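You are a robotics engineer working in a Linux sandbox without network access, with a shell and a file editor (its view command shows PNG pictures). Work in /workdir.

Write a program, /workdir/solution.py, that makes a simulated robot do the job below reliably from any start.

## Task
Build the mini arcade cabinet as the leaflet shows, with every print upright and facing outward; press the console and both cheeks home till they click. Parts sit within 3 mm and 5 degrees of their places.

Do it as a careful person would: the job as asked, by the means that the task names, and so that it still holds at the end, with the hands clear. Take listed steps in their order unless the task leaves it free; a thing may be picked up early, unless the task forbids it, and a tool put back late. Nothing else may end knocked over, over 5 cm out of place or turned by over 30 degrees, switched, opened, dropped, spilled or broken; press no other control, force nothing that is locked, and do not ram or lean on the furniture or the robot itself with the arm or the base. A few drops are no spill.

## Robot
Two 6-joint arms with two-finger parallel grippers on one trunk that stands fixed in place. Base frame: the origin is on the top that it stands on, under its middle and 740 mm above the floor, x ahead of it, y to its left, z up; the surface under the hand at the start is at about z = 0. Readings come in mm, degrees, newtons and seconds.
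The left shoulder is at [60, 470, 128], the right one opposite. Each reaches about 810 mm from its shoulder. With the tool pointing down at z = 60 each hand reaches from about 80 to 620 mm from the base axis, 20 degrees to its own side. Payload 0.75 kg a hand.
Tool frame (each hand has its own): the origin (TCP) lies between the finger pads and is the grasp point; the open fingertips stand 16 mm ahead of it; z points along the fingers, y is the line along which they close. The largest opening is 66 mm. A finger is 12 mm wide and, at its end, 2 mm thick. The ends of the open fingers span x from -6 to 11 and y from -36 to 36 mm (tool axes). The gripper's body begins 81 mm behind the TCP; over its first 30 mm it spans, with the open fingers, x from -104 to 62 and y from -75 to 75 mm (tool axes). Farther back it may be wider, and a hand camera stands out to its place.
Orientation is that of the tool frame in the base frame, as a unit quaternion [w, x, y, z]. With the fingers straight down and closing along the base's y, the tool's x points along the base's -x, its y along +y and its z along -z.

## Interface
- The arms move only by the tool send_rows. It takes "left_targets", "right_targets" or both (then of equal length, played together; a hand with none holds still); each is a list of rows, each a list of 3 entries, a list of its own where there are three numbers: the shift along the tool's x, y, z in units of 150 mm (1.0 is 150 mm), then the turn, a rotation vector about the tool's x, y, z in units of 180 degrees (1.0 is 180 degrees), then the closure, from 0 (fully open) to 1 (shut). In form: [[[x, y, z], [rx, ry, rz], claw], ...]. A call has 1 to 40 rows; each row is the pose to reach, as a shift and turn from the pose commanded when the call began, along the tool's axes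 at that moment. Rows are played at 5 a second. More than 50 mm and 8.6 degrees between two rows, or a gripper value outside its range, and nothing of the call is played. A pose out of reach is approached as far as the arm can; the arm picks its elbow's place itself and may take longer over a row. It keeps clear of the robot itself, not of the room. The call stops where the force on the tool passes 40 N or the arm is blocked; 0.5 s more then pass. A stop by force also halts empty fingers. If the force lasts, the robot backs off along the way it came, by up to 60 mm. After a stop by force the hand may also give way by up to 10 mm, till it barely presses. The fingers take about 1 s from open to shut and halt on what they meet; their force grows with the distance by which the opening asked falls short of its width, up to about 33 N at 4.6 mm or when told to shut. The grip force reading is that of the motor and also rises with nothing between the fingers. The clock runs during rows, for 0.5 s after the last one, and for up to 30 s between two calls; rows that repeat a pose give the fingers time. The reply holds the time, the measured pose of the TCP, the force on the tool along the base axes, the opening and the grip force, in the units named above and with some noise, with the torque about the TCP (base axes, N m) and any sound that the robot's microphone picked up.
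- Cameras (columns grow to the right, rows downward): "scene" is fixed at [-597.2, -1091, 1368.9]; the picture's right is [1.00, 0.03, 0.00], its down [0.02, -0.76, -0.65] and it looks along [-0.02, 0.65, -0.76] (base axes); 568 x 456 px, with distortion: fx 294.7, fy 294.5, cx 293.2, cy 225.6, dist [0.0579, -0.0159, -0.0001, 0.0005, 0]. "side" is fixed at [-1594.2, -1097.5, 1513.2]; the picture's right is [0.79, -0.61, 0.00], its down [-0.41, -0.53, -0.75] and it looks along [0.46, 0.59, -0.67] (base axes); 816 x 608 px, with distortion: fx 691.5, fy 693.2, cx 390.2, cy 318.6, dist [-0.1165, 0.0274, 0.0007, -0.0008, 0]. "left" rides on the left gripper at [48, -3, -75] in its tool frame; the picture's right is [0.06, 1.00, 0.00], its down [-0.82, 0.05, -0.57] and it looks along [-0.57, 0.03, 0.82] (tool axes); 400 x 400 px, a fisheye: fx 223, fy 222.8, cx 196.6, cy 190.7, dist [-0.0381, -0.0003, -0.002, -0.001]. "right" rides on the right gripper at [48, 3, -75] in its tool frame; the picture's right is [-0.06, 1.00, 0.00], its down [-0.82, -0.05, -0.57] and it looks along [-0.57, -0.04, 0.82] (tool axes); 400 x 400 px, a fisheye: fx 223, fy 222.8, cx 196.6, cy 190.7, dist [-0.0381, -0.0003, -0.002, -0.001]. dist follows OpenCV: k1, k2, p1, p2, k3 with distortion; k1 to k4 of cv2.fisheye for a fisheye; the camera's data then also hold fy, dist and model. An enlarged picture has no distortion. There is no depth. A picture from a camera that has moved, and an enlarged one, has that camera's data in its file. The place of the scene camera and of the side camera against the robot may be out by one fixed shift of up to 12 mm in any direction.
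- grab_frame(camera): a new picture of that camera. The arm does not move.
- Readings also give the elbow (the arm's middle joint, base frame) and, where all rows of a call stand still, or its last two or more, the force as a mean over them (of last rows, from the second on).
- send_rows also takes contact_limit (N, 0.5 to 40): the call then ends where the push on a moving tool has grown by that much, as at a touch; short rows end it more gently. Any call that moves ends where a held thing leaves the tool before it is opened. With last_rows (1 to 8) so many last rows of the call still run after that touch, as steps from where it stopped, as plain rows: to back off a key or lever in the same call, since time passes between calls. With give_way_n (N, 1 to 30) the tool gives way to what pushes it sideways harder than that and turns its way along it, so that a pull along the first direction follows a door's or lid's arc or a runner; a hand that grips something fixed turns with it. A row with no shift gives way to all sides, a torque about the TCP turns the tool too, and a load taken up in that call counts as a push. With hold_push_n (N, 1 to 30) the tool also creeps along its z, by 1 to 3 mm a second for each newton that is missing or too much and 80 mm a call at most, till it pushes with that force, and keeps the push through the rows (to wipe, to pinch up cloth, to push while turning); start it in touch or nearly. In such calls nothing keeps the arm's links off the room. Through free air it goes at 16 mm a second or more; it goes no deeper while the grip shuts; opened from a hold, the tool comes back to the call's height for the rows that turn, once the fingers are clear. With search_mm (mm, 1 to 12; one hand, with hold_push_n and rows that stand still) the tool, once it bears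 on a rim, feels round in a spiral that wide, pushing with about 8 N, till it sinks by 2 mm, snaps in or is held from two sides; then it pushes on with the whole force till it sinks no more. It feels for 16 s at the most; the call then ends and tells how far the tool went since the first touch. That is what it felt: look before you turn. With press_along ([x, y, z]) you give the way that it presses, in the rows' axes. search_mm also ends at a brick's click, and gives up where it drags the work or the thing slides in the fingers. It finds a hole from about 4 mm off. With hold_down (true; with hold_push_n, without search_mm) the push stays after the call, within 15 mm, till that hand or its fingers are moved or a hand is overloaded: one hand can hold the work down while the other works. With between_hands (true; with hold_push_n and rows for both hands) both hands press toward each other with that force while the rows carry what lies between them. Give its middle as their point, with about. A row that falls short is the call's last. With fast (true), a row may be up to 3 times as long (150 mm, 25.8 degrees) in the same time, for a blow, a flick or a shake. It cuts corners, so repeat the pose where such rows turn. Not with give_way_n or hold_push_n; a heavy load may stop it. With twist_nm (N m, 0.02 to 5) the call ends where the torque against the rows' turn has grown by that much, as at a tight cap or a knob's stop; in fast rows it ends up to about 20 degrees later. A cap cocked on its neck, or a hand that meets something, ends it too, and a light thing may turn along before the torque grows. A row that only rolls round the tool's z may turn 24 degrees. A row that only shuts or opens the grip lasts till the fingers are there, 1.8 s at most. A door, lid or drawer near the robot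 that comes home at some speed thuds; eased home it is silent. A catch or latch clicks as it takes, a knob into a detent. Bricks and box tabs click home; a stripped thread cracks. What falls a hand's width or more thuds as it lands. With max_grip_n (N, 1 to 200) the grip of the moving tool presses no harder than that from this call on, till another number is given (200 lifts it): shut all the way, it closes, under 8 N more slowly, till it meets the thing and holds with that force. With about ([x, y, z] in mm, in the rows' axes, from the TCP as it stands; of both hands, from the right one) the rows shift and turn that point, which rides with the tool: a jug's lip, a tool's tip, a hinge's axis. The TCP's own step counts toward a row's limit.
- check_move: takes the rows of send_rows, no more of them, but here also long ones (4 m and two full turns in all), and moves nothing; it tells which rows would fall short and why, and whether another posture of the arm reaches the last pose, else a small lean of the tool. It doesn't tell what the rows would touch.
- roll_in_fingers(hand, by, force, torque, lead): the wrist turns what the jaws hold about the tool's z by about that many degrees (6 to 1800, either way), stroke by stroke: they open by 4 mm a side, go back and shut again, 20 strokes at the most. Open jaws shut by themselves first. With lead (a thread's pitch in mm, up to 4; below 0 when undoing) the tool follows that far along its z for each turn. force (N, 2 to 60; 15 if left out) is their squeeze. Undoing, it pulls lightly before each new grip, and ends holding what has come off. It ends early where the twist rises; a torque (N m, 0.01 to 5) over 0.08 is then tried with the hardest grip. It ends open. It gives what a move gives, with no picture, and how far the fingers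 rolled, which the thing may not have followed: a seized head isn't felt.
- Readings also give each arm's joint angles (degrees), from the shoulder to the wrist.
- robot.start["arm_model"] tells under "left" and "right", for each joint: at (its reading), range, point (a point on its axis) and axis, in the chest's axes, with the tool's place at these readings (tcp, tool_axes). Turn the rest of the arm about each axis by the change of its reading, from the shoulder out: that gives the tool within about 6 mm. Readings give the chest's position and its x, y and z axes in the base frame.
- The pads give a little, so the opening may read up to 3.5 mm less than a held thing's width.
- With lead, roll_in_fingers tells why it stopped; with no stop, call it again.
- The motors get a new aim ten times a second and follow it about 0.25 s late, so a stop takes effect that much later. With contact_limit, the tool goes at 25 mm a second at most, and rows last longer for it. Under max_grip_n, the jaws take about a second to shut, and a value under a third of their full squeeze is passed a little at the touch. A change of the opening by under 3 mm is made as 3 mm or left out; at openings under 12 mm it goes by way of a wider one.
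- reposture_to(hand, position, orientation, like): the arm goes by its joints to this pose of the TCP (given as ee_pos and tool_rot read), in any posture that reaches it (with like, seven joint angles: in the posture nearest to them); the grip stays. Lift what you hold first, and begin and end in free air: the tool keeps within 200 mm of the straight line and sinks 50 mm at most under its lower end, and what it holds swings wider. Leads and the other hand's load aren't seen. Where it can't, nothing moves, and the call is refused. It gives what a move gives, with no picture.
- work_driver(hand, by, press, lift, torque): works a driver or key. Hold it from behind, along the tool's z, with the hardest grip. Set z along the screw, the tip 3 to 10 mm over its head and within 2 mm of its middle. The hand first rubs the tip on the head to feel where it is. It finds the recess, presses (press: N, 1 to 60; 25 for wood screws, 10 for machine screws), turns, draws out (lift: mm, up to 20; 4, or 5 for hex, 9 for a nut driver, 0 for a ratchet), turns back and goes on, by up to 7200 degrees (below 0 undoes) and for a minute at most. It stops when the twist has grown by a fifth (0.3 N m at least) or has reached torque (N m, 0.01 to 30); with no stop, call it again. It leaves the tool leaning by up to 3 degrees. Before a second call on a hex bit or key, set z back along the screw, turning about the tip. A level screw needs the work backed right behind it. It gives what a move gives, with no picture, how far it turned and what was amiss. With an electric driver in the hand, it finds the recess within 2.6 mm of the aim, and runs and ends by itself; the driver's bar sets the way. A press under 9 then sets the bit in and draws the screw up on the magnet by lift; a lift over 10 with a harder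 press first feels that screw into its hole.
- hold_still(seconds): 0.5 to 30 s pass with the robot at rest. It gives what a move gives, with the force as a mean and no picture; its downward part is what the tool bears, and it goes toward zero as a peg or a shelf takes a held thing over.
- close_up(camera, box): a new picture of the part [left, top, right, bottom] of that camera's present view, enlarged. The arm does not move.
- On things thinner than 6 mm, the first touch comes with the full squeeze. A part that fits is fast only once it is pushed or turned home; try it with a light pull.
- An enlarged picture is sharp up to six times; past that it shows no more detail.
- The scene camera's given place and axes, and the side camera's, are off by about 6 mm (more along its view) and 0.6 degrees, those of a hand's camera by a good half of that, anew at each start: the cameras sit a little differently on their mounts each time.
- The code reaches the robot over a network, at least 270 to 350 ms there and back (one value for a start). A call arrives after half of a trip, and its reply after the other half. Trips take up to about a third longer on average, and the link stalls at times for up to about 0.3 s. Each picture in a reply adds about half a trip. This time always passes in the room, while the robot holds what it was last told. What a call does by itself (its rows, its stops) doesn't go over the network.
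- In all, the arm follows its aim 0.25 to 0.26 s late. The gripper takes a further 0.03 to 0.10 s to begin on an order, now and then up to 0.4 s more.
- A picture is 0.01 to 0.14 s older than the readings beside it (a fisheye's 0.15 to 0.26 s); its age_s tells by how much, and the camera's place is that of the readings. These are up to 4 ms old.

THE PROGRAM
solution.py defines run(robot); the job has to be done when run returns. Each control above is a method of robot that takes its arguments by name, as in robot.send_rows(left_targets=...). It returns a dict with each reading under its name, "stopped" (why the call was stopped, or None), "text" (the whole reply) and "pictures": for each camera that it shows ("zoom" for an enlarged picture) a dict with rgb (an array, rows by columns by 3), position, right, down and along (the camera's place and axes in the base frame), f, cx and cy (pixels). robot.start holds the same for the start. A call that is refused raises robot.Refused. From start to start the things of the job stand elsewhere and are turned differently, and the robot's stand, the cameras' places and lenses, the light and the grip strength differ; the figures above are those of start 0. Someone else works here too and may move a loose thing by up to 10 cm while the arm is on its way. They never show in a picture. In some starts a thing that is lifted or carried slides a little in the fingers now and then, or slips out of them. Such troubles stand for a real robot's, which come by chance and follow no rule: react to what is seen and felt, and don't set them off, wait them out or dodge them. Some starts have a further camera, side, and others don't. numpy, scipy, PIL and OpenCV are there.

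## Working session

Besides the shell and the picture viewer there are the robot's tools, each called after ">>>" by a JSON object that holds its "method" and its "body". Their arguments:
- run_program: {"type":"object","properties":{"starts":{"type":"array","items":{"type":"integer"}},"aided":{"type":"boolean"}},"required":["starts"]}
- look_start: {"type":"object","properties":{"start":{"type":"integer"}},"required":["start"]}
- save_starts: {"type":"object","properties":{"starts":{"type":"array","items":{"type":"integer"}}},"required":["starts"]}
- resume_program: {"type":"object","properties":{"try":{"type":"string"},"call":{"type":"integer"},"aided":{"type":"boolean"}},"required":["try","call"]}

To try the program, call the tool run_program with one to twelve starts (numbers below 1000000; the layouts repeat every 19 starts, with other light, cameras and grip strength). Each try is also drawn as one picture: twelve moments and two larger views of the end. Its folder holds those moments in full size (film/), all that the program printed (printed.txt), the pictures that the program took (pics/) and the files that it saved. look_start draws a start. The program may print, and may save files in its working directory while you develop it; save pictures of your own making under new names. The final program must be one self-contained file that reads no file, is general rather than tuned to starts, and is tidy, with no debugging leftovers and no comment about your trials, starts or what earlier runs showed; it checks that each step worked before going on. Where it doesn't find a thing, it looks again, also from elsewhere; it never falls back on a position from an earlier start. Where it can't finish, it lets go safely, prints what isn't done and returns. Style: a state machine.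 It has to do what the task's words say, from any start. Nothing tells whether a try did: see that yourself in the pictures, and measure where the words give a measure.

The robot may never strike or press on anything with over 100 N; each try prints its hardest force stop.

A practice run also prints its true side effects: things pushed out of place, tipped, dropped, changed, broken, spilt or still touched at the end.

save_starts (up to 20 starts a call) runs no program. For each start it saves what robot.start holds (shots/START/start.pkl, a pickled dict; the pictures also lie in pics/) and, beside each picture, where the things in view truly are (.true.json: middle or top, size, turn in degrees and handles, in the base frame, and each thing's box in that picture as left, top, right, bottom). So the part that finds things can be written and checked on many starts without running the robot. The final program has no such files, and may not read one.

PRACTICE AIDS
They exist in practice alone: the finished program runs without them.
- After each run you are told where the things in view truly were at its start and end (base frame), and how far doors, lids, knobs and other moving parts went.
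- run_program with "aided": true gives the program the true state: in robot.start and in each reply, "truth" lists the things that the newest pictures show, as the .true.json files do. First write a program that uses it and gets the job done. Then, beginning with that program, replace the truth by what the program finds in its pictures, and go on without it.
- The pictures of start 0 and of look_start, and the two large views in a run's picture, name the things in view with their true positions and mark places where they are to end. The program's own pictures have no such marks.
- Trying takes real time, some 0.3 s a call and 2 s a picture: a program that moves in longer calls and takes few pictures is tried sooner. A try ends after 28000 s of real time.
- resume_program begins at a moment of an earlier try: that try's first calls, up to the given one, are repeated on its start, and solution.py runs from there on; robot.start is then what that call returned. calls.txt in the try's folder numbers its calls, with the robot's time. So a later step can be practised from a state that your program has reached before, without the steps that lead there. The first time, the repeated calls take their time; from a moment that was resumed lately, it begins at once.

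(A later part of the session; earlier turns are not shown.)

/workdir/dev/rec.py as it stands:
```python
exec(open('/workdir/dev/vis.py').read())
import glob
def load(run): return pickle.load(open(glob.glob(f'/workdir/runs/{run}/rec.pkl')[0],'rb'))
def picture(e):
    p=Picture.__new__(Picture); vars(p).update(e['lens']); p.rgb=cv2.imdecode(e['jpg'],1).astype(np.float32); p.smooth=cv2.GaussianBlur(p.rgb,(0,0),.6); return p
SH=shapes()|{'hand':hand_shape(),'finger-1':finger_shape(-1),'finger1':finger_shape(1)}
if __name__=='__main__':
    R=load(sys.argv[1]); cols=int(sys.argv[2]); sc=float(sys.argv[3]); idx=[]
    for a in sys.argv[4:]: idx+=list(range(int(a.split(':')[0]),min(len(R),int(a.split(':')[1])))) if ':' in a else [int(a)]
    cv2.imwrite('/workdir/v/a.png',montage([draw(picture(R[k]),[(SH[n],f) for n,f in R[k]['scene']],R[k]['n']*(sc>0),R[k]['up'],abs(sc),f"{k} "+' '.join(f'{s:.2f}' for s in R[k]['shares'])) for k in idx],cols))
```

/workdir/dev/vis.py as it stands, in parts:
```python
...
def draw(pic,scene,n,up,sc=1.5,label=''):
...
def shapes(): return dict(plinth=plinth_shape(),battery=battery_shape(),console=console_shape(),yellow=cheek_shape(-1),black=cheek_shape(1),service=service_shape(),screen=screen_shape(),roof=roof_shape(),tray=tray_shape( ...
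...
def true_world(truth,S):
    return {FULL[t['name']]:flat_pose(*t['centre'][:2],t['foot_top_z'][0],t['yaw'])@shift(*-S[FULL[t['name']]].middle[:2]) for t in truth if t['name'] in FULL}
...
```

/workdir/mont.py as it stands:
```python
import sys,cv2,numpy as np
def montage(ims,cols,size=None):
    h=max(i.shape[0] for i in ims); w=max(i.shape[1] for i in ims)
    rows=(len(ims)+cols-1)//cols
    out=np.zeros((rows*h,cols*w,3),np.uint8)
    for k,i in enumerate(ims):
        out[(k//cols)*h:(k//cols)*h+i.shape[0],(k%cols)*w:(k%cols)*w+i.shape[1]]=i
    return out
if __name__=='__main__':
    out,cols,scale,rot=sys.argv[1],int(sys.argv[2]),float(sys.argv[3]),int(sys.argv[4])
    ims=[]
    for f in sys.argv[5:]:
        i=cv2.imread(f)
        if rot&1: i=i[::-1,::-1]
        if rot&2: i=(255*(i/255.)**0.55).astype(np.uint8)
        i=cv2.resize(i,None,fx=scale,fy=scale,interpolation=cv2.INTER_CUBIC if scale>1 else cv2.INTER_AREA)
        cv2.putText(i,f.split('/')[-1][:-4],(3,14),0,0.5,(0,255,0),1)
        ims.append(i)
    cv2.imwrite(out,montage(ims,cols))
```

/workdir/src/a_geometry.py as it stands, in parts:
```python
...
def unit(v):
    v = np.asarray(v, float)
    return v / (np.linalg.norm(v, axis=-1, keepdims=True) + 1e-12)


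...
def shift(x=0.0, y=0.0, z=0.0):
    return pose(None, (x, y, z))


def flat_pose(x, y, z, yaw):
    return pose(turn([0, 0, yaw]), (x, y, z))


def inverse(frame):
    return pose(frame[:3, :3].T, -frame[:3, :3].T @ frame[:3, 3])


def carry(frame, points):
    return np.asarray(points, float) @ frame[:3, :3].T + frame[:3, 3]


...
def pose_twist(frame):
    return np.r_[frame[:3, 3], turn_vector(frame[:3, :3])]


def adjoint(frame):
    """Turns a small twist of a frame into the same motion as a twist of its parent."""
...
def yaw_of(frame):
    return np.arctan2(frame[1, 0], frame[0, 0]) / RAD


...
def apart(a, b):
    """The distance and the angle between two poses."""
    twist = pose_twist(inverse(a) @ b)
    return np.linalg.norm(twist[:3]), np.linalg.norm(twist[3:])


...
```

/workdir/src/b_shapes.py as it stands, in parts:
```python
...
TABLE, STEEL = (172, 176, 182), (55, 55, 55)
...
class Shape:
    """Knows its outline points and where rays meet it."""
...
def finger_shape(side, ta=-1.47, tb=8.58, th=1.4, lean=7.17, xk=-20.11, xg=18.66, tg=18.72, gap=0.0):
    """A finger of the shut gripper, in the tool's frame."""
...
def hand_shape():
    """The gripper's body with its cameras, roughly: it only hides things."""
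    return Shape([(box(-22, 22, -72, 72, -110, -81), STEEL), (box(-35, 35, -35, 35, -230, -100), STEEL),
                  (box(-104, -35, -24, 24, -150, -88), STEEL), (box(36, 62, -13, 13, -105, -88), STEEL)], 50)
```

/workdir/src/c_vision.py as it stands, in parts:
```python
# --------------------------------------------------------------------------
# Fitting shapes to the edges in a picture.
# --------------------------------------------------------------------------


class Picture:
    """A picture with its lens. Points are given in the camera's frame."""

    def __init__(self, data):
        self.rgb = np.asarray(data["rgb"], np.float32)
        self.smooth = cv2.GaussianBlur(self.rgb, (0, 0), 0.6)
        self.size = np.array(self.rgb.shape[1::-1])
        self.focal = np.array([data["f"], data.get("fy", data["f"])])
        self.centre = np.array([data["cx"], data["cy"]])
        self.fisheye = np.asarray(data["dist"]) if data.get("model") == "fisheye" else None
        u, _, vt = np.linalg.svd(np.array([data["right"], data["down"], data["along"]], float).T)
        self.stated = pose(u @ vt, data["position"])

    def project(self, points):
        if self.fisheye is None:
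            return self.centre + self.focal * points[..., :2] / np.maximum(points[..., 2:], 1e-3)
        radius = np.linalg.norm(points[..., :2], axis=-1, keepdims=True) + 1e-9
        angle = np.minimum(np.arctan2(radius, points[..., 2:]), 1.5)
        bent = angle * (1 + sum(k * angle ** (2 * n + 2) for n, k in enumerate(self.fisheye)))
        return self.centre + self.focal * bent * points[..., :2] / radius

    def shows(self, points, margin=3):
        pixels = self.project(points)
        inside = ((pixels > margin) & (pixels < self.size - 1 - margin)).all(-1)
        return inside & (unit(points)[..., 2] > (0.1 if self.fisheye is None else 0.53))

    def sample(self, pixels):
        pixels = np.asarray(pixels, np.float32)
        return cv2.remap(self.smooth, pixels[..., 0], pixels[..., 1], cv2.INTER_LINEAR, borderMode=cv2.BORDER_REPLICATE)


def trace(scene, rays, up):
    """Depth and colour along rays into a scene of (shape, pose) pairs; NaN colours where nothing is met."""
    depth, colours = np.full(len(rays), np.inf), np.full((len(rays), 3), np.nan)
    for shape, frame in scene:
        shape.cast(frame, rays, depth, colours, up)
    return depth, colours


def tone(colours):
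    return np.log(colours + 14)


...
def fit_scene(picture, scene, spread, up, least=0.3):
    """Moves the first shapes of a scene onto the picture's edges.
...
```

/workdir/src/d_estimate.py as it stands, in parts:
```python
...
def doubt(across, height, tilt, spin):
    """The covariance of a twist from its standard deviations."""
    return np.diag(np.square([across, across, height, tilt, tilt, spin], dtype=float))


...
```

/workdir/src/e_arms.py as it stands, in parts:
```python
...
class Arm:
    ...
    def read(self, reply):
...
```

View /workdir/v/a.png

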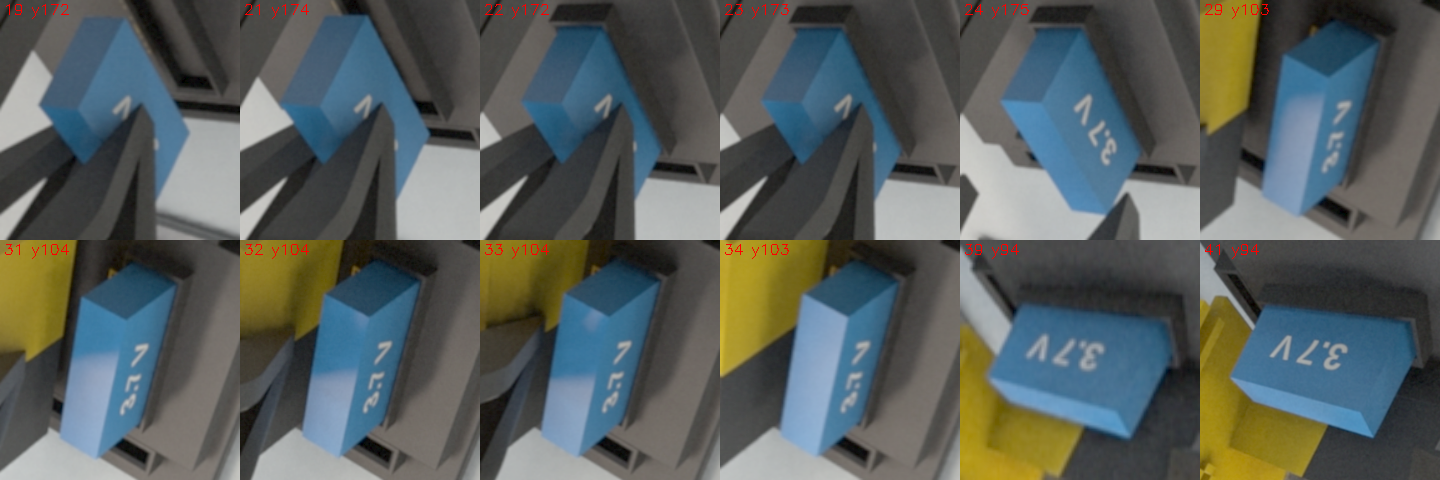

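```bash
cd /workdir && export OMP_NUM_THREADS=1 OPENBLAS_NUM_THREADS=1 && python - <<'E'
exec(open('/workdir/dev/rec.py').read().split("if __name__")[0])
ims=[]
for run in ('009_start5','009_start15','009_start16'):
  for k,e in enumerate(load(run)):
    f=[f for n,f in e['scene'] if n=='battery'][0]; p=picture(e); c=carry(f,(0,0,17))
    if not p.shows(c,10) or p.fisheye is not None: continue
    eye=inverse(f)[:3,3]; 
    if unit(eye)[1]>-.2: continue
    if trace([(SH[n],g) for n,g in e['scene'] if n!='battery'],unit(c)[None],e['up'])[0][0]<np.linalg.norm(c): continue
    r=p.focal[0]*40/c[2]
    im=cv2.getRectSubPix(p.rgb.astype(np.uint8),(int(2*r),int(2*r)),tuple(p.project(c)))[...,::-1]; im=cv2.resize(im,(200,200)); im=(255*(im/255)**.6).astype(np.uint8)
    cv2.putText(im,f"{k} y{eye[1]:.0f}",(3,14),0,.5,(0,0,255),1); ims.append(im)
print(len(ims)); ims=ims[:7]
for f in sorted(glob.glob('runs/003_start5/pics/*zoom.png'))[:14]: ims.append(cv2.resize(cv2.imread(f)[::-1,::-1],(200,200),interpolation=cv2.INTER_AREA)); cv2.putText(ims[-1],f[-12:-9],(3,14),0,.5,(0,0,255),1)
cv2.imwrite('v/a.png',montage(ims,7))
E
```

```text
26
```

View /workdir/v/a.png

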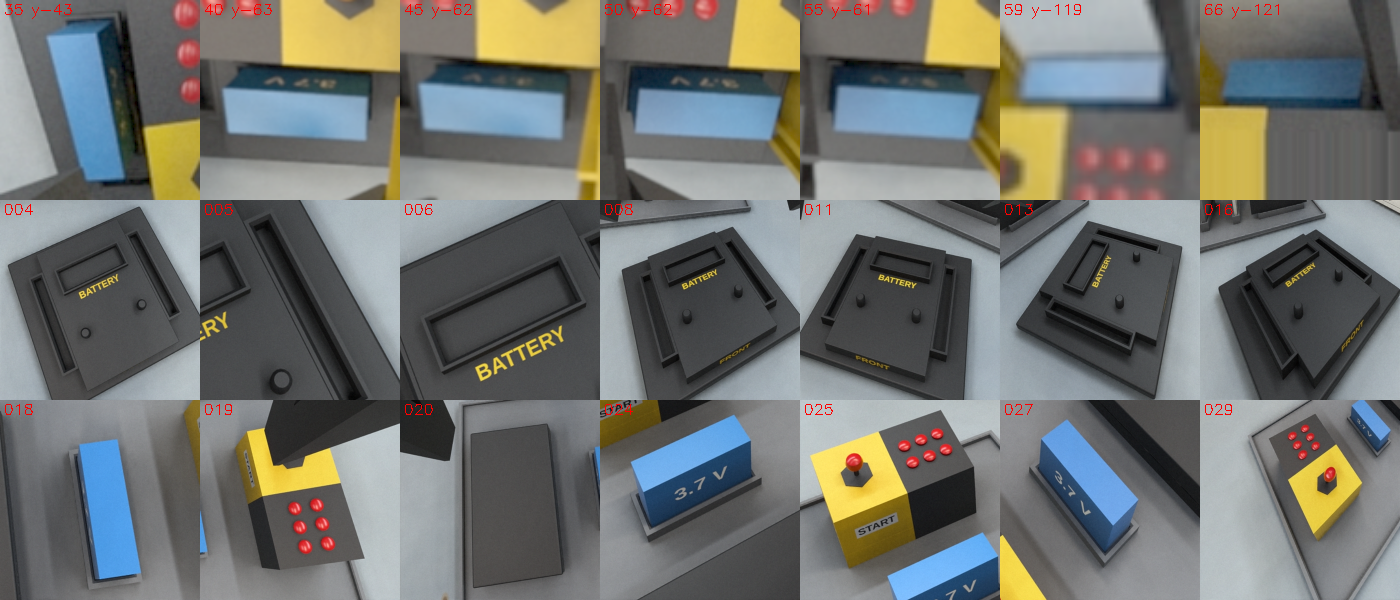

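```bash
cd /workdir && export OMP_NUM_THREADS=1 OPENBLAS_NUM_THREADS=1 && python - <<'E'
s=open('src/c_vision.py').read()
s=s.replace('''        angle = np.minimum(np.arctan2(radius, points[..., 2:]), 1.5)
        bent = angle * (1 + sum(k * angle ** (2 * n + 2) for n, k in enumerate(self.fisheye)))
        return self.centre + self.focal * bent * points[..., :2] / radius
''','''        angle = np.minimum(np.arctan2(radius, points[..., 2:]), 1.5)
        return self.centre + self.focal * self._bend(angle) * points[..., :2] / radius

    def _bend(self, angle):
        return angle * np.polyval([*self.fisheye[::-1], 1], angle * angle)

    def rays(self, pixels):
        flat = (pixels - self.centre) / self.focal
        if self.fisheye is None:
            return unit(np.c_[flat, np.ones(len(flat))])
        angles = np.linspace(0, 1.5, 60)
        angle = np.interp(np.linalg.norm(flat, axis=1), self._bend(angles), angles)
        return np.c_[unit(flat) * np.sin(angle)[:, None], np.cos(angle)]
''')
s+='''def likeness(seen, expected):
    """The share of a colour pattern that each row of samples repeats, whatever the light. NaN samples are hidden."""
    shown = ~np.isnan(seen[..., :1])
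    count = shown.sum(-2, keepdims=True) + 1e-6

    def variation(tones):
        tones = np.where(shown, tones, 0)
        squares = np.square(tones - tones.sum(-2, keepdims=True) / count).sum(-1)
        return (np.sqrt(squares + 0.02) * shown[..., 0]).sum(-1) - np.sqrt(0.02) * count[..., 0, 0] + 1e-3

    return (1 - variation(seen - expected) / variation(expected)) * np.clip(shown.mean((-2, -1)) / 0.75, 0, 1)


def pattern(group, up, cells=20):
    """Points on and round a group of (shape, pose) pairs as a camera sees it on the table, with their tones."""
    corners = np.vstack([carry(frame, shape.corners) for shape, frame in group])
    ahead = unit(corners.mean(0))
    flat = corners / (corners @ ahead)[:, None] - ahead
    axes = np.linalg.svd(flat - flat.mean(0), full_matrices=False)[2][:2]
    low, high = (flat @ axes.T).min(0), (flat @ axes.T).max(0)
    ticks = np.linspace(low - 0.16 * (high - low), high + 0.16 * (high - low), cells)
    rays = unit(ahead + np.stack(np.meshgrid(*ticks.T), -1).reshape(-1, 2) @ axes)
    depth, colours = trace(group, rays, up)
    met = np.isfinite(depth)
    near = cv2.dilate(met.reshape(cells, cells).astype(np.uint8), np.ones((cells // 4, cells // 4))).ravel() > 0
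    depth[~met], colours[~met] = np.linalg.norm(corners.mean(0)), TABLE
    return (rays * depth[:, None])[near], tone(colours[near])


def search(picture, camera, group, others, around, reach):
    """Places on the table where a group of (shape, pose) pairs may stand: (likeness, pose), the best first."""
    columns, rows = np.meshgrid(*[np.arange(1.5, size, 4) for size in picture.size])
    rays = picture.rays(np.c_[columns.ravel(), rows.ravel()])
    hidden = np.isfinite(trace(others, rays, camera[2, :3])[0]) | ~picture.shows(rays, 0)
    hidden = cv2.dilate(hidden.reshape(rows.shape).astype(np.uint8), np.ones((3, 3)))
    tones = cv2.GaussianBlur(tone(picture.rgb), (0, 0), 1.0)
    tones[cv2.resize(hidden, tuple(picture.size), interpolation=cv2.INTER_NEAREST) > 0] = np.nan

    def best_near(x, y, yaw, span, step):
        place = flat_pose(x, y, 2, yaw)
        points, expected = pattern([(shape, inverse(camera) @ place @ frame) for shape, frame in group], camera[2, :3])
        ticks = np.linspace(-span, span, int(2 * span / step) + 1)
        moves = np.stack(np.meshgrid(ticks, ticks, [0]), -1).reshape(-1, 3)
        pixels = picture.project(points + (moves @ camera[:3, :3])[:, None]).astype(np.float32)
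        scores = likeness(cv2.remap(tones, pixels, None, cv2.INTER_NEAREST, borderValue=[np.nan] * 3), expected)
        return scores.max(), shift(*moves[scores.argmax()]) @ place

    step = 3.5 + 0.1 * group[0][0].half[:2].min()
    tiles = np.arange(-(reach // 90), reach // 90 + 1) * 90
    coarse = [best_near(x, y, yaw, 45, step) for x in around[0] + tiles for y in around[1] + tiles
              if -60 < x < 460 and picture.shows(carry(inverse(camera), (x, y, 0)), -25) for yaw in range(0, 360, 15)]
    found = []
    for _, place in sorted(coarse, key=lambda entry: -entry[0])[:40]:
        if len(found) < 6 and all(max(apart(place, other)) > 30 for _, other in found):
            finer = [best_near(*place[:2, 3], yaw_of(place) + more, step, step / 3) for more in range(-9, 10, 3)]
            found.append(max(finer, key=lambda entry: entry[0]))
    return sorted(found, key=lambda entry: -entry[0])


'''
open('src/c_vision.py','w').write(s)
E
cat > /tmp/se.py <<'E'
exec(open('/workdir/dev/vis.py').read())
S=shapes(); RACK=dict(yellow=(-42,45,5),black=(42,45,5),service=(0,-28,5),screen=(0,-72,5))
FI=[(finger_shape(k),shift(y=33*k)) for k in(-1,1)]+[(hand_shape(),np.eye(4))]
for s in map(int,sys.argv[1:]):
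    out,truth=pickle.load(open(f'runs/011_start{s}/wide.pkl','rb')); W=true_world(truth,S); line=[]; t0=time.time()
    for k,names in ((0,['rack']),(1,['plinth']),(3,['console','battery','roof','tray'])):
        r=out[k]; p=Picture(r); cam=r['cam']; others=[(sh,inverse(cam)@r['tool']@f) for sh,f in FI]
        for n in names:
            g=[(S[n],np.eye(4))]+[(S[m],shift(*v)) for m,v in RACK.items() if n=='rack']
            F=search(p,cam,g,others,r['aim'],200)
            d=[apart(f,W[n]) for _,f in F]; wrong=[a for (a,_),x in zip(F,d) if x[0]>60]; flip=[a for (a,_),x in zip(F,d) if x[0]<60 and abs(x[1]-d[0][1])>30]
            line.append(f"{n[:4]} {F[0][0]:.2f}({d[0][0]:.0f},{d[0][1]:.0f}) f{max(flip+[0]):.2f} w{max(wrong+[0]):.2f}")
            others.append((S[n],inverse(cam)@F[0][1]))
    print(s,' | '.join(line),round(time.time()-t0),flush=True)
E
(python /tmp/se.py 0 2 3 4 7 8 & python /tmp/se.py 9 10 11 12 14 18; wait)
```

```text
0 rack 0.45(10,3) f0.00 w0.28 | plin 0.80(19,3) f0.77 w0.00 | cons 0.43(8,2) f0.27 w0.26 | batt 0.22(222,138) f0.00 w0.22 | roof 0.52(252,48) f0.46 w0.52 | tray 0.06(289,51) f0.00 w0.06 42
9 rack 0.39(20,5) f0.00 w0.20 | plin 0.78(13,2) f0.74 w0.00 | cons 0.40(8,7) f0.00 w0.27 | batt 0.20(208,162) f0.00 w0.20 | roof 0.67(20,11) f0.65 w0.40 | tray 0.40(4,3) f0.38 w0.11 42
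10 rack 0.50(11,0) f0.00 w0.28 | plin 0.76(16,179) f0.74 w0.00 | cons 0.52(26,4) f0.27 w0.32 | batt 0.29(186,90) f0.00 w0.29 | roof 0.49(235,6) f0.00 w0.49 | tray 0.06(278,24) f0.00 w0.06 47
2 rack 0.46(9,6) f0.00 w0.33 | plin 0.80(8,2) f0.77 w0.00 | cons 0.54(9,0) f0.30 w0.17 | batt 0.26(9,0) f0.26 w0.24 | roof 0.46(33,87) f0.46 w0.00 | tray 0.16(319,63) f0.00 w0.16 48
11 rack 0.36(21,6) f0.00 w0.23 | plin 0.73(14,7) f0.72 w0.00 | cons 0.42(5,0) f0.00 w0.32 | batt 0.29(185,6) f0.00 w0.29 | roof 0.62(5,2) f0.49 w0.54 | tray 0.57(3,180) f0.54 w0.06 40
3 rack 0.49(5,2) f0.00 w0.30 | plin 0.80(7,6) f0.76 w0.00 | cons 0.36(17,2) f0.00 w0.33 | batt 0.22(234,152) f0.00 w0.22 | roof 0.74(20,2) f0.68 w0.43 | tray 0.37(25,7) f0.28 w0.00 40
12 rack 0.56(6,2) f0.00 w0.28 | plin 0.82(8,1) f0.78 w0.00 | cons 0.39(9,3) f0.00 w0.25 | batt 0.19(153,171) f0.00 w0.19 | roof 0.70(18,4) f0.62 w0.56 | tray 0.54(13,0) f0.53 w0.00 35
4 rack 0.45(13,1) f0.00 w0.29 | plin 0.78(15,3) f0.77 w0.00 | cons 0.42(17,6) f0.26 w0.27 | batt 0.23(104,0) f0.00 w0.23 | roof 0.64(30,176) f0.61 w0.00 | tray 0.46(19,174) f0.44 w0.07 36
14 rack 0.39(5,0) f0.00 w0.30 | plin 0.78(6,2) f0.75 w0.00 | cons 0.48(18,5) f0.24 w0.30 | batt 0.37(315,18) f0.00 w0.37 | roof 0.71(27,179) f0.70 w0.00 | tray 0.49(21,178) f0.48 w0.00 50
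7 rack 0.45(16,5) f0.00 w0.26 | plin 0.85(7,1) f0.82 w0.00 | cons 0.35(10,9) f0.27 w0.22 | batt 0.25(223,154) f0.00 w0.25 | roof 0.53(229,178) f0.41 w0.53 | tray 0.03(254,133) f0.00 w0.03 51
18 rack 0.44(11,1) f0.00 w0.27 | plin 0.82(15,0) f0.79 w0.00 | cons 0.50(14,2) f0.28 w0.23 | batt 0.39(287,93) f0.00 w0.39 | roof 0.46(13,177) f0.46 w0.45 | tray 0.38(24,3) f0.38 w0.14 44
8 rack 0.25(251,51) f0.25 w0.25 | plin 0.79(17,1) f0.76 w0.00 | cons 0.34(13,6) f0.00 w0.31 | batt 0.25(193,0) f0.00 w0.25 | roof 0.72(28,3) f0.61 w0.45 | tray 0.38(20,177) f0.38 w0.23 43
```

```bash
cd /workdir && export OMP_NUM_THREADS=1 OPENBLAS_NUM_THREADS=1 && python - <<'E'
s=open('src/c_vision.py').read()
s=s[:s.index('def likeness(')]
s+='''# --------------------------------------------------------------------------
# Searching a picture for a thing by its colours.
# --------------------------------------------------------------------------


def tints(colours, table=TABLE):
    """Lightness and hue (from blue to yellow) against the table's, with little left of shading."""
    tones = tone(colours * np.divide(TABLE, table)) - tone(np.array(TABLE))
    hue = np.interp(tones @ [0.5, 0.5, -1], [-0.42, -0.12, 0.2, 0.6], [-1, 0, 0, 1])
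    lightness = np.clip(tones.mean(-1), -0.9, 0.1)
    return np.stack([lightness - abs(hue) * (lightness + 0.3), hue], -1).astype(np.float32)


def tint_map(picture, camera, others):
    """A picture's tints, with NaN where other things hide the table."""
    columns, rows = np.meshgrid(*[np.arange(2, size, 4) for size in picture.size])
    rays = picture.rays(np.c_[columns.ravel(), rows.ravel()])
    hidden = np.isfinite(trace(others, rays, camera[2, :3])[0]) | ~picture.shows(rays, 0)
    x, y, _ = carry(camera, rays * camera[2, 3] / np.maximum(-rays @ camera[2, :3], 0.01)[:, None]).T
    colours = picture.smooth[rows.ravel(), columns.ravel()][~hidden & (abs(x - 190) < 200) & (abs(y) < 450)]
    lightness = colours.sum(1)
    table = np.median(colours[lightness >= np.median(lightness)], axis=0) if len(colours) else TABLE
    out = cv2.GaussianBlur(tints(picture.smooth, table), (0, 0), 0.8)
    hidden = cv2.dilate(hidden.reshape(rows.shape).astype(np.uint8), np.ones((3, 3)))
    out[cv2.resize(hidden, tuple(picture.size), interpolation=cv2.INTER_NEAREST) > 0] = np.nan
    return out


def likeness(seen, expected):
    """How much of a pattern of tints each row of samples repeats. NaN samples are hidden."""
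    shown = (~np.isnan(seen[..., 0])).astype(np.float32)
    count = shown.sum(-1, keepdims=True) + 1e-6

    def mismatch(lightness, hue, leeway):
        shade = np.clip((lightness * shown).sum(-1, keepdims=True) / count, -leeway, leeway)
        return ((abs(lightness - shade) + abs(hue)) * shown).sum(-1) + 1e-3

    wrong = mismatch(*np.moveaxis(np.nan_to_num(seen - expected), -1, 0), 0.2)
    return (1 - wrong / mismatch(*expected.T, 1)) * np.minimum(shown.mean(-1) / 0.7, 1)


def pattern(group, up, cells):
    """Points on and round a group of (shape, pose) pairs as a camera sees it on the table, with their tints."""
    corners = np.vstack([carry(frame, shape.corners) for shape, frame in group])
    ahead = unit(corners.mean(0))
    flat = corners / (corners @ ahead)[:, None] - ahead
    axes = np.linalg.svd(flat - flat.mean(0), full_matrices=False)[2][:2]
    low, high = (flat @ axes.T).min(0), (flat @ axes.T).max(0)
    ticks = np.linspace(low - 0.14 * (high - low), high + 0.14 * (high - low), cells)
    rays = unit(ahead + np.stack(np.meshgrid(*ticks.T), -1).reshape(-1, 2) @ axes)
    depth, colours = trace(group, rays, up)
    met = np.isfinite(depth)
    near = cv2.dilate(met.reshape(cells, cells).astype(np.uint8), np.ones((3, 3)), iterations=cells // 7).ravel() > 0
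    depth[~met], colours[~met] = np.linalg.norm(corners.mean(0)), TABLE
    return (rays * depth[:, None])[near], tints(colours[near])


def search(picture, camera, group, others, around, reach):
    """Where on the table a group of (shape, pose) pairs may stand: (likeness, pose) pairs, the best first."""
    seen = tint_map(picture, camera, others)

    def best_near(x, y, yaw, span, step, cells):
        place = inverse(camera) @ flat_pose(x, y, 2, yaw)
        points, expected = pattern([(shape, place @ frame) for shape, frame in group], camera[2, :3], cells)
        ticks = np.linspace(-span, span, round(2 * span / step) + 1)
        moves = np.stack(np.meshgrid(ticks, ticks, [0]), -1).reshape(-1, 3)
        slides = picture.project(points.mean(0) + moves @ camera[:3, :3]) - picture.project(points.mean(0))
        pixels = picture.project(points).astype(np.float32) + slides[:, None].astype(np.float32)
        scores = likeness(cv2.remap(seen, pixels, None, cv2.INTER_NEAREST, borderValue=[np.nan] * 2), expected)
        return scores.max(), shift(*moves[scores.argmax()]) @ camera @ place

    step = 4 + 0.1 * group[0][0].half[:2].min()
    tiles = np.arange(-(reach // 80), reach // 80 + 1) * 80
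    coarse = [best_near(x, y, yaw, 40, step, 14) for x in around[0] + tiles for y in around[1] + tiles
              if -50 < x < 430 and picture.shows(carry(inverse(camera), (x, y, 0)), -20) for yaw in range(0, 360, 18)]
    found = []
    for _, place in sorted(coarse, key=lambda entry: -entry[0])[:80]:
        if len(found) < 8 and all(max(apart(place, other)) > 30 for _, other in found):
            for span in (1.5, 0.6):
                finer = [best_near(*place[:2, 3], yaw_of(place) + 3 * span * more, span * step, span * step / 3, 21)
                         for more in range(-2, 3)]
                score, place = max(finer, key=lambda entry: entry[0])
            found.append((score, place))
    return sorted(found, key=lambda entry: -entry[0])


'''
open('src/c_vision.py','w').write(s)
E
sed -i 's/r\[.aim.\],200)/r["aim"],160)/' /tmp/se.py
(python /tmp/se.py 0 2 3 4 7 8 & python /tmp/se.py 9 10 11 12 14 18; wait)
```

```text
0 rack 0.43(13,3) f0.00 w0.20 | plin 0.82(18,2) f0.79 w0.00 | cons 0.48(8,1) f0.27 w0.00 | batt 0.51(7,2) f0.51 w0.00 | roof 0.51(226,31) f0.42 w0.51 | tray 0.05(97,95) f0.00 w0.05 4
9 rack 0.29(16,4) f0.00 w0.13 | plin 0.76(16,0) f0.72 w0.00 | cons 0.46(7,4) f0.23 w0.19 | batt 0.53(4,176) f0.53 w0.00 | roof 0.67(15,177) f0.63 w0.45 | tray 0.53(3,177) f0.53 w0.00 5
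2 rack 0.30(5,2) f0.00 w0.07 | plin 0.80(6,2) f0.75 w0.00 | cons 0.47(8,2) f0.22 w0.00 | batt 0.54(8,177) f0.54 w0.00 | roof 0.45(19,90) f0.40 w0.00 | tray 0.17(295,132) f0.16 w0.17 4
10 rack 0.29(14,3) f0.00 w0.12 | plin 0.80(16,1) f0.77 w0.00 | cons 0.49(26,6) f0.25 w0.30 | batt 0.51(19,4) f0.51 w0.00 | roof 0.71(213,173) f0.00 w0.71 | tray 0.08(79,97) f0.00 w0.08 5
3 rack 0.40(3,2) f0.00 w0.15 | plin 0.79(7,6) f0.77 w0.00 | cons 0.41(18,0) f0.29 w0.25 | batt 0.57(18,179) f0.57 w0.00 | roof 0.69(19,2) f0.60 w0.47 | tray 0.57(23,2) f0.57 w0.00 5
11 rack 0.26(24,5) f0.00 w0.16 | plin 0.72(14,4) f0.69 w0.00 | cons 0.43(5,1) f0.30 w0.27 | batt 0.59(5,180) f0.59 w0.00 | roof 0.69(6,1) f0.63 w0.59 | tray 0.64(5,179) f0.64 w0.00 5
4 rack 0.32(16,1) f0.00 w0.13 | plin 0.79(14,1) f0.76 w0.00 | cons 0.44(17,3) f0.30 w0.20 | batt 0.53(15,177) f0.53 w0.00 | roof 0.65(31,178) f0.59 w0.42 | tray 0.57(22,173) f0.57 w0.00 6
12 rack 0.49(5,1) f0.00 w0.19 | plin 0.80(9,0) f0.78 w0.00 | cons 0.45(10,3) f0.27 w0.16 | batt 0.56(11,3) f0.56 w0.00 | roof 0.64(16,180) f0.63 w0.55 | tray 0.57(10,0) f0.57 w0.00 6
7 rack 0.32(17,6) f0.00 w0.15 | plin 0.83(10,5) f0.80 w0.00 | cons 0.50(10,9) f0.43 w0.00 | batt 0.57(9,179) f0.57 w0.00 | roof 0.50(231,175) f0.39 w0.50 | tray 0.06(94,95) f0.00 w0.06 5
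14 rack 0.34(5,2) f0.00 w0.16 | plin 0.81(8,2) f0.78 w0.00 | cons 0.46(19,3) f0.29 w0.23 | batt 0.56(17,179) f0.56 w0.00 | roof 0.67(30,178) f0.67 w0.49 | tray 0.60(11,1) f0.58 w0.00 6
8 rack 0.15(24,4) f0.00 w0.13 | plin 0.82(18,3) f0.78 w0.00 | cons 0.44(17,16) f0.39 w0.24 | batt 0.60(18,178) f0.60 w0.00 | roof 0.72(28,3) f0.62 w0.51 | tray 0.50(19,5) f0.49 w0.45 6
18 rack 0.33(13,1) f0.00 w0.10 | plin 0.80(16,0) f0.76 w0.00 | cons 0.48(16,4) f0.25 w0.21 | batt 0.58(18,6) f0.58 w0.00 | roof 0.52(185,79) f0.42 w0.52 | tray 0.11(289,13) f0.00 w0.11 5
```

```bash
cd /workdir && export OMP_NUM_THREADS=1 OPENBLAS_NUM_THREADS=1 && cat > /tmp/tm.py <<'E'
exec(open('/tmp/se.py').read().split('for s in map')[0])
ims=[]
def show(t): return np.nan_to_num(np.stack([200+200*t[...,0]-120*t[...,1],200+200*t[...,0]+60*t[...,1],200+200*t[...,0]+100*t[...,1]],-1),nan=0).clip(0,255).astype(np.uint8)
for s in (0,8,10,11):
    out,truth=pickle.load(open(f'runs/011_start{s}/wide.pkl','rb')); W=true_world(truth,S)
    for k in (0,3):
        r=out[k]; p=Picture(r); cam=r['cam']; others=[(sh,inverse(cam)@r['tool']@f) for sh,f in FI]
        t=tint_map(p,cam,others); ims.append(show(t)[:230])
        u,v=np.meshgrid(np.arange(400),np.arange(230)); d,c=trace([(S[n],inverse(cam)@W[n]) for n in W],p.rays(np.c_[u.ravel(),v.ravel()]),cam[2,:3]); c[np.isnan(c[:,0])]=TABLE
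        ims.append(show(tints(c).reshape(230,400,2)))
        if k==3: print([t[tuple(p.project(carry(inverse(cam)@W[n],q)).astype(int)[::-1])] for n,q in (('tray',(55,0,5)),('tray',(-55,0,5)),('roof',(0,0,23)))])
cv2.imwrite('v/a.png',montage(ims,4))
E
python /tmp/tm.py
```

```text
[array([-0.25,  0.  ], dtype=float32), array([-0.22,  0.  ], dtype=float32), array([-0.74,  0.  ], dtype=float32)]
[array([-0.3, -1. ], dtype=float32), array([-0.22,  0.  ], dtype=float32), array([-0.74,  0.  ], dtype=float32)]
[array([-0.17,  0.  ], dtype=float32), array([-0.21,  0.  ], dtype=float32), array([-0.71,  0.  ], dtype=float32)]
[array([-0.17,  0.  ], dtype=float32), array([-0.19,  0.  ], dtype=float32), array([-0.66,  0.  ], dtype=float32)]
```

View /workdir/v/a.png

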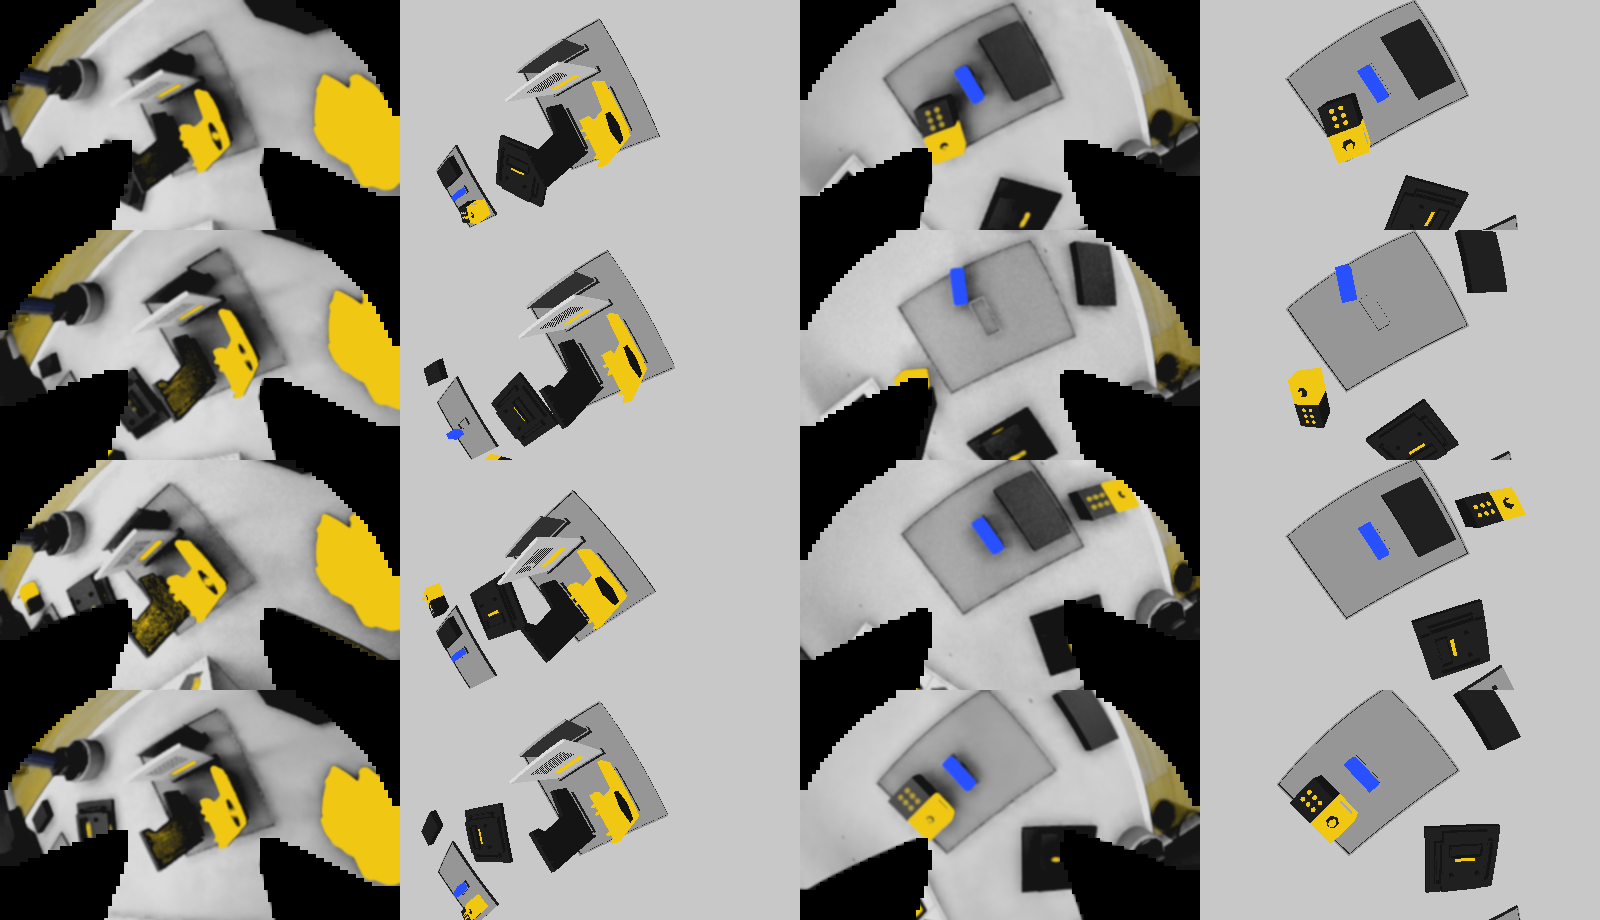

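```bash
cd /workdir && export OMP_NUM_THREADS=1 OPENBLAS_NUM_THREADS=1 && python - <<'E'
s=open('src/c_vision.py').read()
s=s.replace('''    lightness = np.clip(tones.mean(-1), -0.9, 0.1)
''','''    hue *= np.interp(tones.max(-1), [-1.35, -0.95], [0, 1])
    lightness = np.interp(tones.mean(-1), [-0.68, -0.45, -0.2, 0.1], [-0.9, -0.3, -0.2, 0.1])
''')
open('src/c_vision.py','w').write(s)
E
cat > /tmp/se.py <<'E'
exec(open('/workdir/dev/vis.py').read())
S=shapes(); RACK=dict(yellow=(-42,45,5),black=(42,45,5),service=(0,-28,5),screen=(0,-72,5))
FI=[(finger_shape(k),shift(y=33*k)) for k in(-1,1)]+[(hand_shape(),np.eye(4))]
for s in map(int,sys.argv[1:]):
    out,truth=pickle.load(open(f'runs/011_start{s}/wide.pkl','rb')); W=true_world(truth,S); line=[]; t0=time.time()
    for k,names in ((0,['rack']),(1,['plinth']),(3,['console','battery','roof','tray'])):
        r=out[k]; p=Picture(r); cam=r['cam']; others=[(sh,inverse(cam)@r['tool']@f) for sh,f in FI]+[(S['plinth'],inverse(cam)@W['plinth'])]*(k!=1)
        for n in names:
            g=[(S[n],np.eye(4))]+[(S[m],shift(*v)) for m,v in RACK.items() if n=='rack']
            F=search(p,cam,g,others,r['aim'],160); G=[]
            for a,f in F:
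                order=g[1:]+g[:1]; H=np.vstack([adjoint(inverse(l)) for _,l in order]); sp=H@doubt(5,7,2.5,5)@H.T+np.kron(np.eye(len(g)),doubt(1,1,1,1))
                fr,_,sh=fit_scene(p,[(x,inverse(cam)@f@l) for x,l in order]+others,sp,cam[2,:3]); G.append((a,np.mean([x or 0 for x in sh]),cam@fr[-1]))
            G.sort(key=lambda e:-e[0]-e[1])
            d=[apart(e[2],W[n]) for e in G]; wrong=[e for e,x in zip(G,d) if x[0]>60 or 30<x[1]<150]+[(0,0)]
            line.append(f"{n[:4]} {G[0][0]:.2f}+{G[0][1]:.2f}({d[0][0]:.0f},{d[0][1]:.0f}) w{wrong[0][0]:.2f}+{wrong[0][1]:.2f}")
            others.append((S[n],inverse(cam)@G[0][2]))
    print(s,'|'.join(line),round(time.time()-t0),flush=True)
E
(python /tmp/se.py 0 2 3 4 7 8 & python /tmp/se.py 9 10 11 12 14 18; wait) | sed 's/0\././g'
```

```text
9 rack .36+.77(16,2) w.12+.09|plin .81+.84(12,3) w.78+.52|cons .48+.79(8,5) w.23+.35|batt .53+.81(3,176) w.27+.25|roof .78+.74(15,175) w.49+.17|tray .58+.89(8,5) w.45+.49 9
0 rack .41+.71(20,4) w.21+.05|plin .89+.77(18,3) w.84+.53|cons .48+.83(7,1) w.20+.37|batt .53+.79(5,178) w.20+.19|roof .52+.79(7,179) w.49+.45|tray .49+.97(7,2) w.35+.44 9
10 rack .46+.77(16,2) w.11+.10|plin .87+.86(17,2) w.78+.56|cons .56+.92(27,6) w.26+.44|batt .54+.98(19,4) w.00+.00|roof .48+.84(22,176) w.45+.48|tray .59+.71(23,5) w.49+.49 10
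2 rack .21+.73(10,2) w.11+.21|plin .88+.82(10,2) w.80+.59|cons .49+.95(11,1) w.16+.24|batt .54+.87(9,2) w.20+.29|roof .49+.86(14,179) w.49+.49|tray .43+.63(17,1) w.34+.23 12
11 rack .24+.72(25,5) w.14+.06|plin .79+.82(15,6) w.75+.44|cons .48+.85(5,1) w.26+.53|batt .61+.75(8,3) w.33+.19|roof .82+.99(3,0) w.53+.16|tray .72+.98(7,1) w.54+.50 12
3 rack .44+.72(7,5) w.16+.09|plin .87+.89(6,6) w.76+.50|cons .43+.81(19,2) w.24+.42|batt .58+.77(22,179) w.27+.13|roof .78+.97(21,3) w.44+.45|tray .66+.90(20,2) w.52+.34 11
12 rack .54+.68(6,2) w.19+.12|plin .87+.82(9,1) w.82+.56|cons .48+.75(12,1) w.22+.29|batt .59+.42(11,2) w.32+.09|roof .74+.67(14,1) w.52+.15|tray .67+.80(15,1) w.50+.48 12
4 rack .40+.64(20,3) w.13+.10|plin .87+.84(14,4) w.82+.61|cons .48+.89(18,6) w.20+.45|batt .56+.88(23,175) w.24+.14|roof .73+.66(28,175) w.45+.27|tray .62+.92(17,6) w.51+.48 14
14 rack .42+.73(7,2) w.16+.13|plin .88+.89(12,2) w.80+.62|cons .53+.94(20,4) w.28+.57|batt .60+.87(17,178) w.25+.10|roof .78+.95(25,178) w.59+.15|tray .67+.80(22,3) w.48+.37 13
7 rack .27+.75(16,3) w.15+.12|plin .89+.88(8,3) w.83+.65|cons .51+.87(8,0) w.43+.58|batt .60+.66(7,180) w.30+.11|roof .53+.76(9,180) w.45+.43|tray .53+.85(8,0) w.45+.51 13
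18 rack .38+.67(19,3) w.14+.15|plin .90+.87(19,1) w.85+.55|cons .49+.88(19,4) w.17+.61|batt .59+.74(19,6) w.29+.14|roof .60+.85(19,177) w.48+.46|tray .59+.91(23,4) w.41+.29 12
8 rack .24+.65(23,4) w.14+.11|plin .86+.86(17,3) w.82+.47|cons .45+.67(10,1) w.16+.45|batt .61+.76(19,3) w.31+.13|roof .79+.98(27,3) w.54+.12|tray .52+.83(18,4) w.49+.42 12
```

```bash
cd /workdir && export OMP_NUM_THREADS=1 OPENBLAS_NUM_THREADS=1
cat > /tmp/lf.py <<'E'
exec(open('/tmp/se.py').read().split('for s in map')[0])
LF=Shape([([(x,y,z) for x in(-210,210) for y,z in((-96,0),(96,0),(0,265))],(380,380,370))],8)
ims=[]
for s in (0,2,3,4,7,8,9,10,11,12,14,18):
    out,truth=pickle.load(open(f'runs/011_start{s}/wide.pkl','rb')); W=true_world(truth,S); t=[t for t in truth if 'leaflet' in t['name']][0]; T=flat_pose(*t['centre'][:2],0,t['yaw'])
    r=out[0]; p=Picture(r); cam=r['cam']; others=[(sh,inverse(cam)@r['tool']@f) for sh,f in FI]+[(S[n],inverse(cam)@W[n]) for n in W]; G=[]
    for x in (490,540):
      for y in (-90,-30,30,90):
        fr,_,sh=fit_scene(p,[(LF,inverse(cam)@flat_pose(x,y,0,-90))]+others,doubt(25,6,2,10),cam[2,:3]); G.append((sh[0],fr[0]))
    G.sort(key=lambda e:-e[0]); print(s,np.array([g[0] for g in G]),pose_twist(inverse(T)@cam@G[0][1]).round())
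    ims.append(draw(p,[(LF,G[0][1])]+others,1,cam[2,:3],1.3)[:330,60:460])
cv2.imwrite('v/a.png',montage(ims[:8],4))
E
python /tmp/lf.py
```

```text
0 [0.62 0.62 0.62 0.62 0.58 0.53 0.47 0.47] [18.  9. -3. -6. -1. -2.]
2 [0.6  0.59 0.58 0.45 0.44 0.42 0.42 0.33] [28. -6. 21. -6. -2.  1.]
3 [0.63 0.57 0.57 0.56 0.55 0.42 0.39 0.39] [-130.   -9.    5.   -0.    0.    4.]
4 [0.55 0.5  0.49 0.48 0.34 0.34 0.31 0.3 ] [-41.  52.  11.  -2.  -2.   8.]
7 [0.59 0.59 0.58 0.58 0.5  0.49 0.49 0.48] [ -8. -17.   5.  -7.   2.  -1.]
8 [0.49 0.44 0.44 0.44 0.43 0.43 0.39 0.38] [-38.  -4. -13.  -8.   4.   3.]
9 [0.65 0.64 0.62 0.6  0.55 0.54 0.54 0.54] [-11.  -9.   0.  -3.   2.  -1.]
10 [0.59 0.58 0.54 0.53 0.43 0.37 0.32 0.32] [-31. -15.   7. -12.   1.   2.]
11 [0.62 0.58 0.53 0.5  0.41 0.4  0.39 0.38] [ 10.  14. -13.   2.   2.  -5.]
12 [0.54 0.5  0.49 0.43 0.41 0.4  0.38 0.36] [ 51.  28.   9. -10.  -2.  -6.]
14 [0.61 0.56 0.54 0.49 0.44 0.42 0.41 0.29] [-33.   4.  11. -11.   1.   3.]
18 [0.69 0.69 0.68 0.64 0.64 0.47 0.39 0.38] [-34.   2.   2.  -4.   0.   1.]
```

View /workdir/v/a.png

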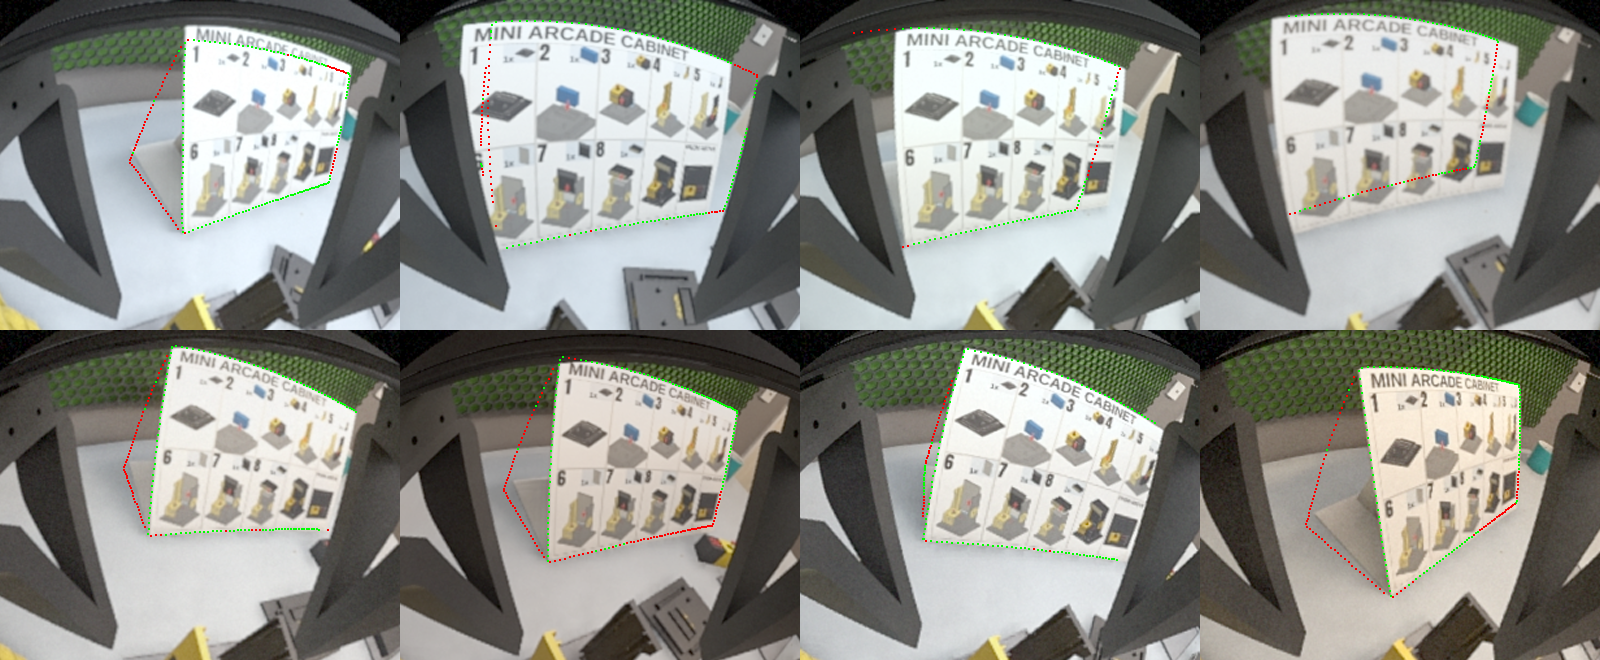

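```bash
cd /workdir && export OMP_NUM_THREADS=1 OPENBLAS_NUM_THREADS=1 && sed -i 's/((-96,0),(96,0),(0,265))/((-96,1),(-94,0),(40,264),(38,265))/' /tmp/lf.py && python /tmp/lf.py
```

```text
0 [0.85 0.84 0.84 0.84 0.54 0.53 0.53 0.46] [ 8.  4. 18.  0. -0. -1.]
2 [0.73 0.61 0.56 0.54 0.52 0.49 0.48 0.45] [-9. -0. 13. -4. -1.  1.]
3 [0.72 0.72 0.57 0.57 0.54 0.53 0.52 0.42] [-26.   1.  -9.  -6.   0.   5.]
4 [0.73 0.7  0.7  0.7  0.5  0.43 0.42 0.39] [-2.  5. 16. -3. -2.  4.]
7 [0.8  0.8  0.79 0.78 0.48 0.48 0.41 0.38] [-0. -8. -0. -2.  2. -2.]
8 [0.64 0.61 0.61 0.6  0.51 0.41 0.38 0.37] [ -88. -121.   15.   -1.    4.    4.]
9 [0.84 0.84 0.84 0.84 0.84 0.54 0.52 0.41] [-11.  -3.  -8.  -2.   3.  -0.]
10 [0.79 0.78 0.78 0.78 0.78 0.57 0.45 0.45] [-16. -12.   2.  -5.   0.   0.]
11 [0.71 0.71 0.71 0.47 0.46 0.45 0.4  0.39] [ 7. -1.  3. -1.  3. -4.]
12 [0.74 0.74 0.74 0.66 0.48 0.4  0.39 0.3 ] [  4. -11.  17.  -3.  -1.  -1.]
14 [0.8  0.8  0.8  0.8  0.48 0.46 0.43 0.39] [-17.   7.   6.  -4.   1.   2.]
18 [0.67 0.66 0.66 0.66 0.65 0.61 0.46 0.46] [ 15.   6. -15.  -5.   0.   2.]
```

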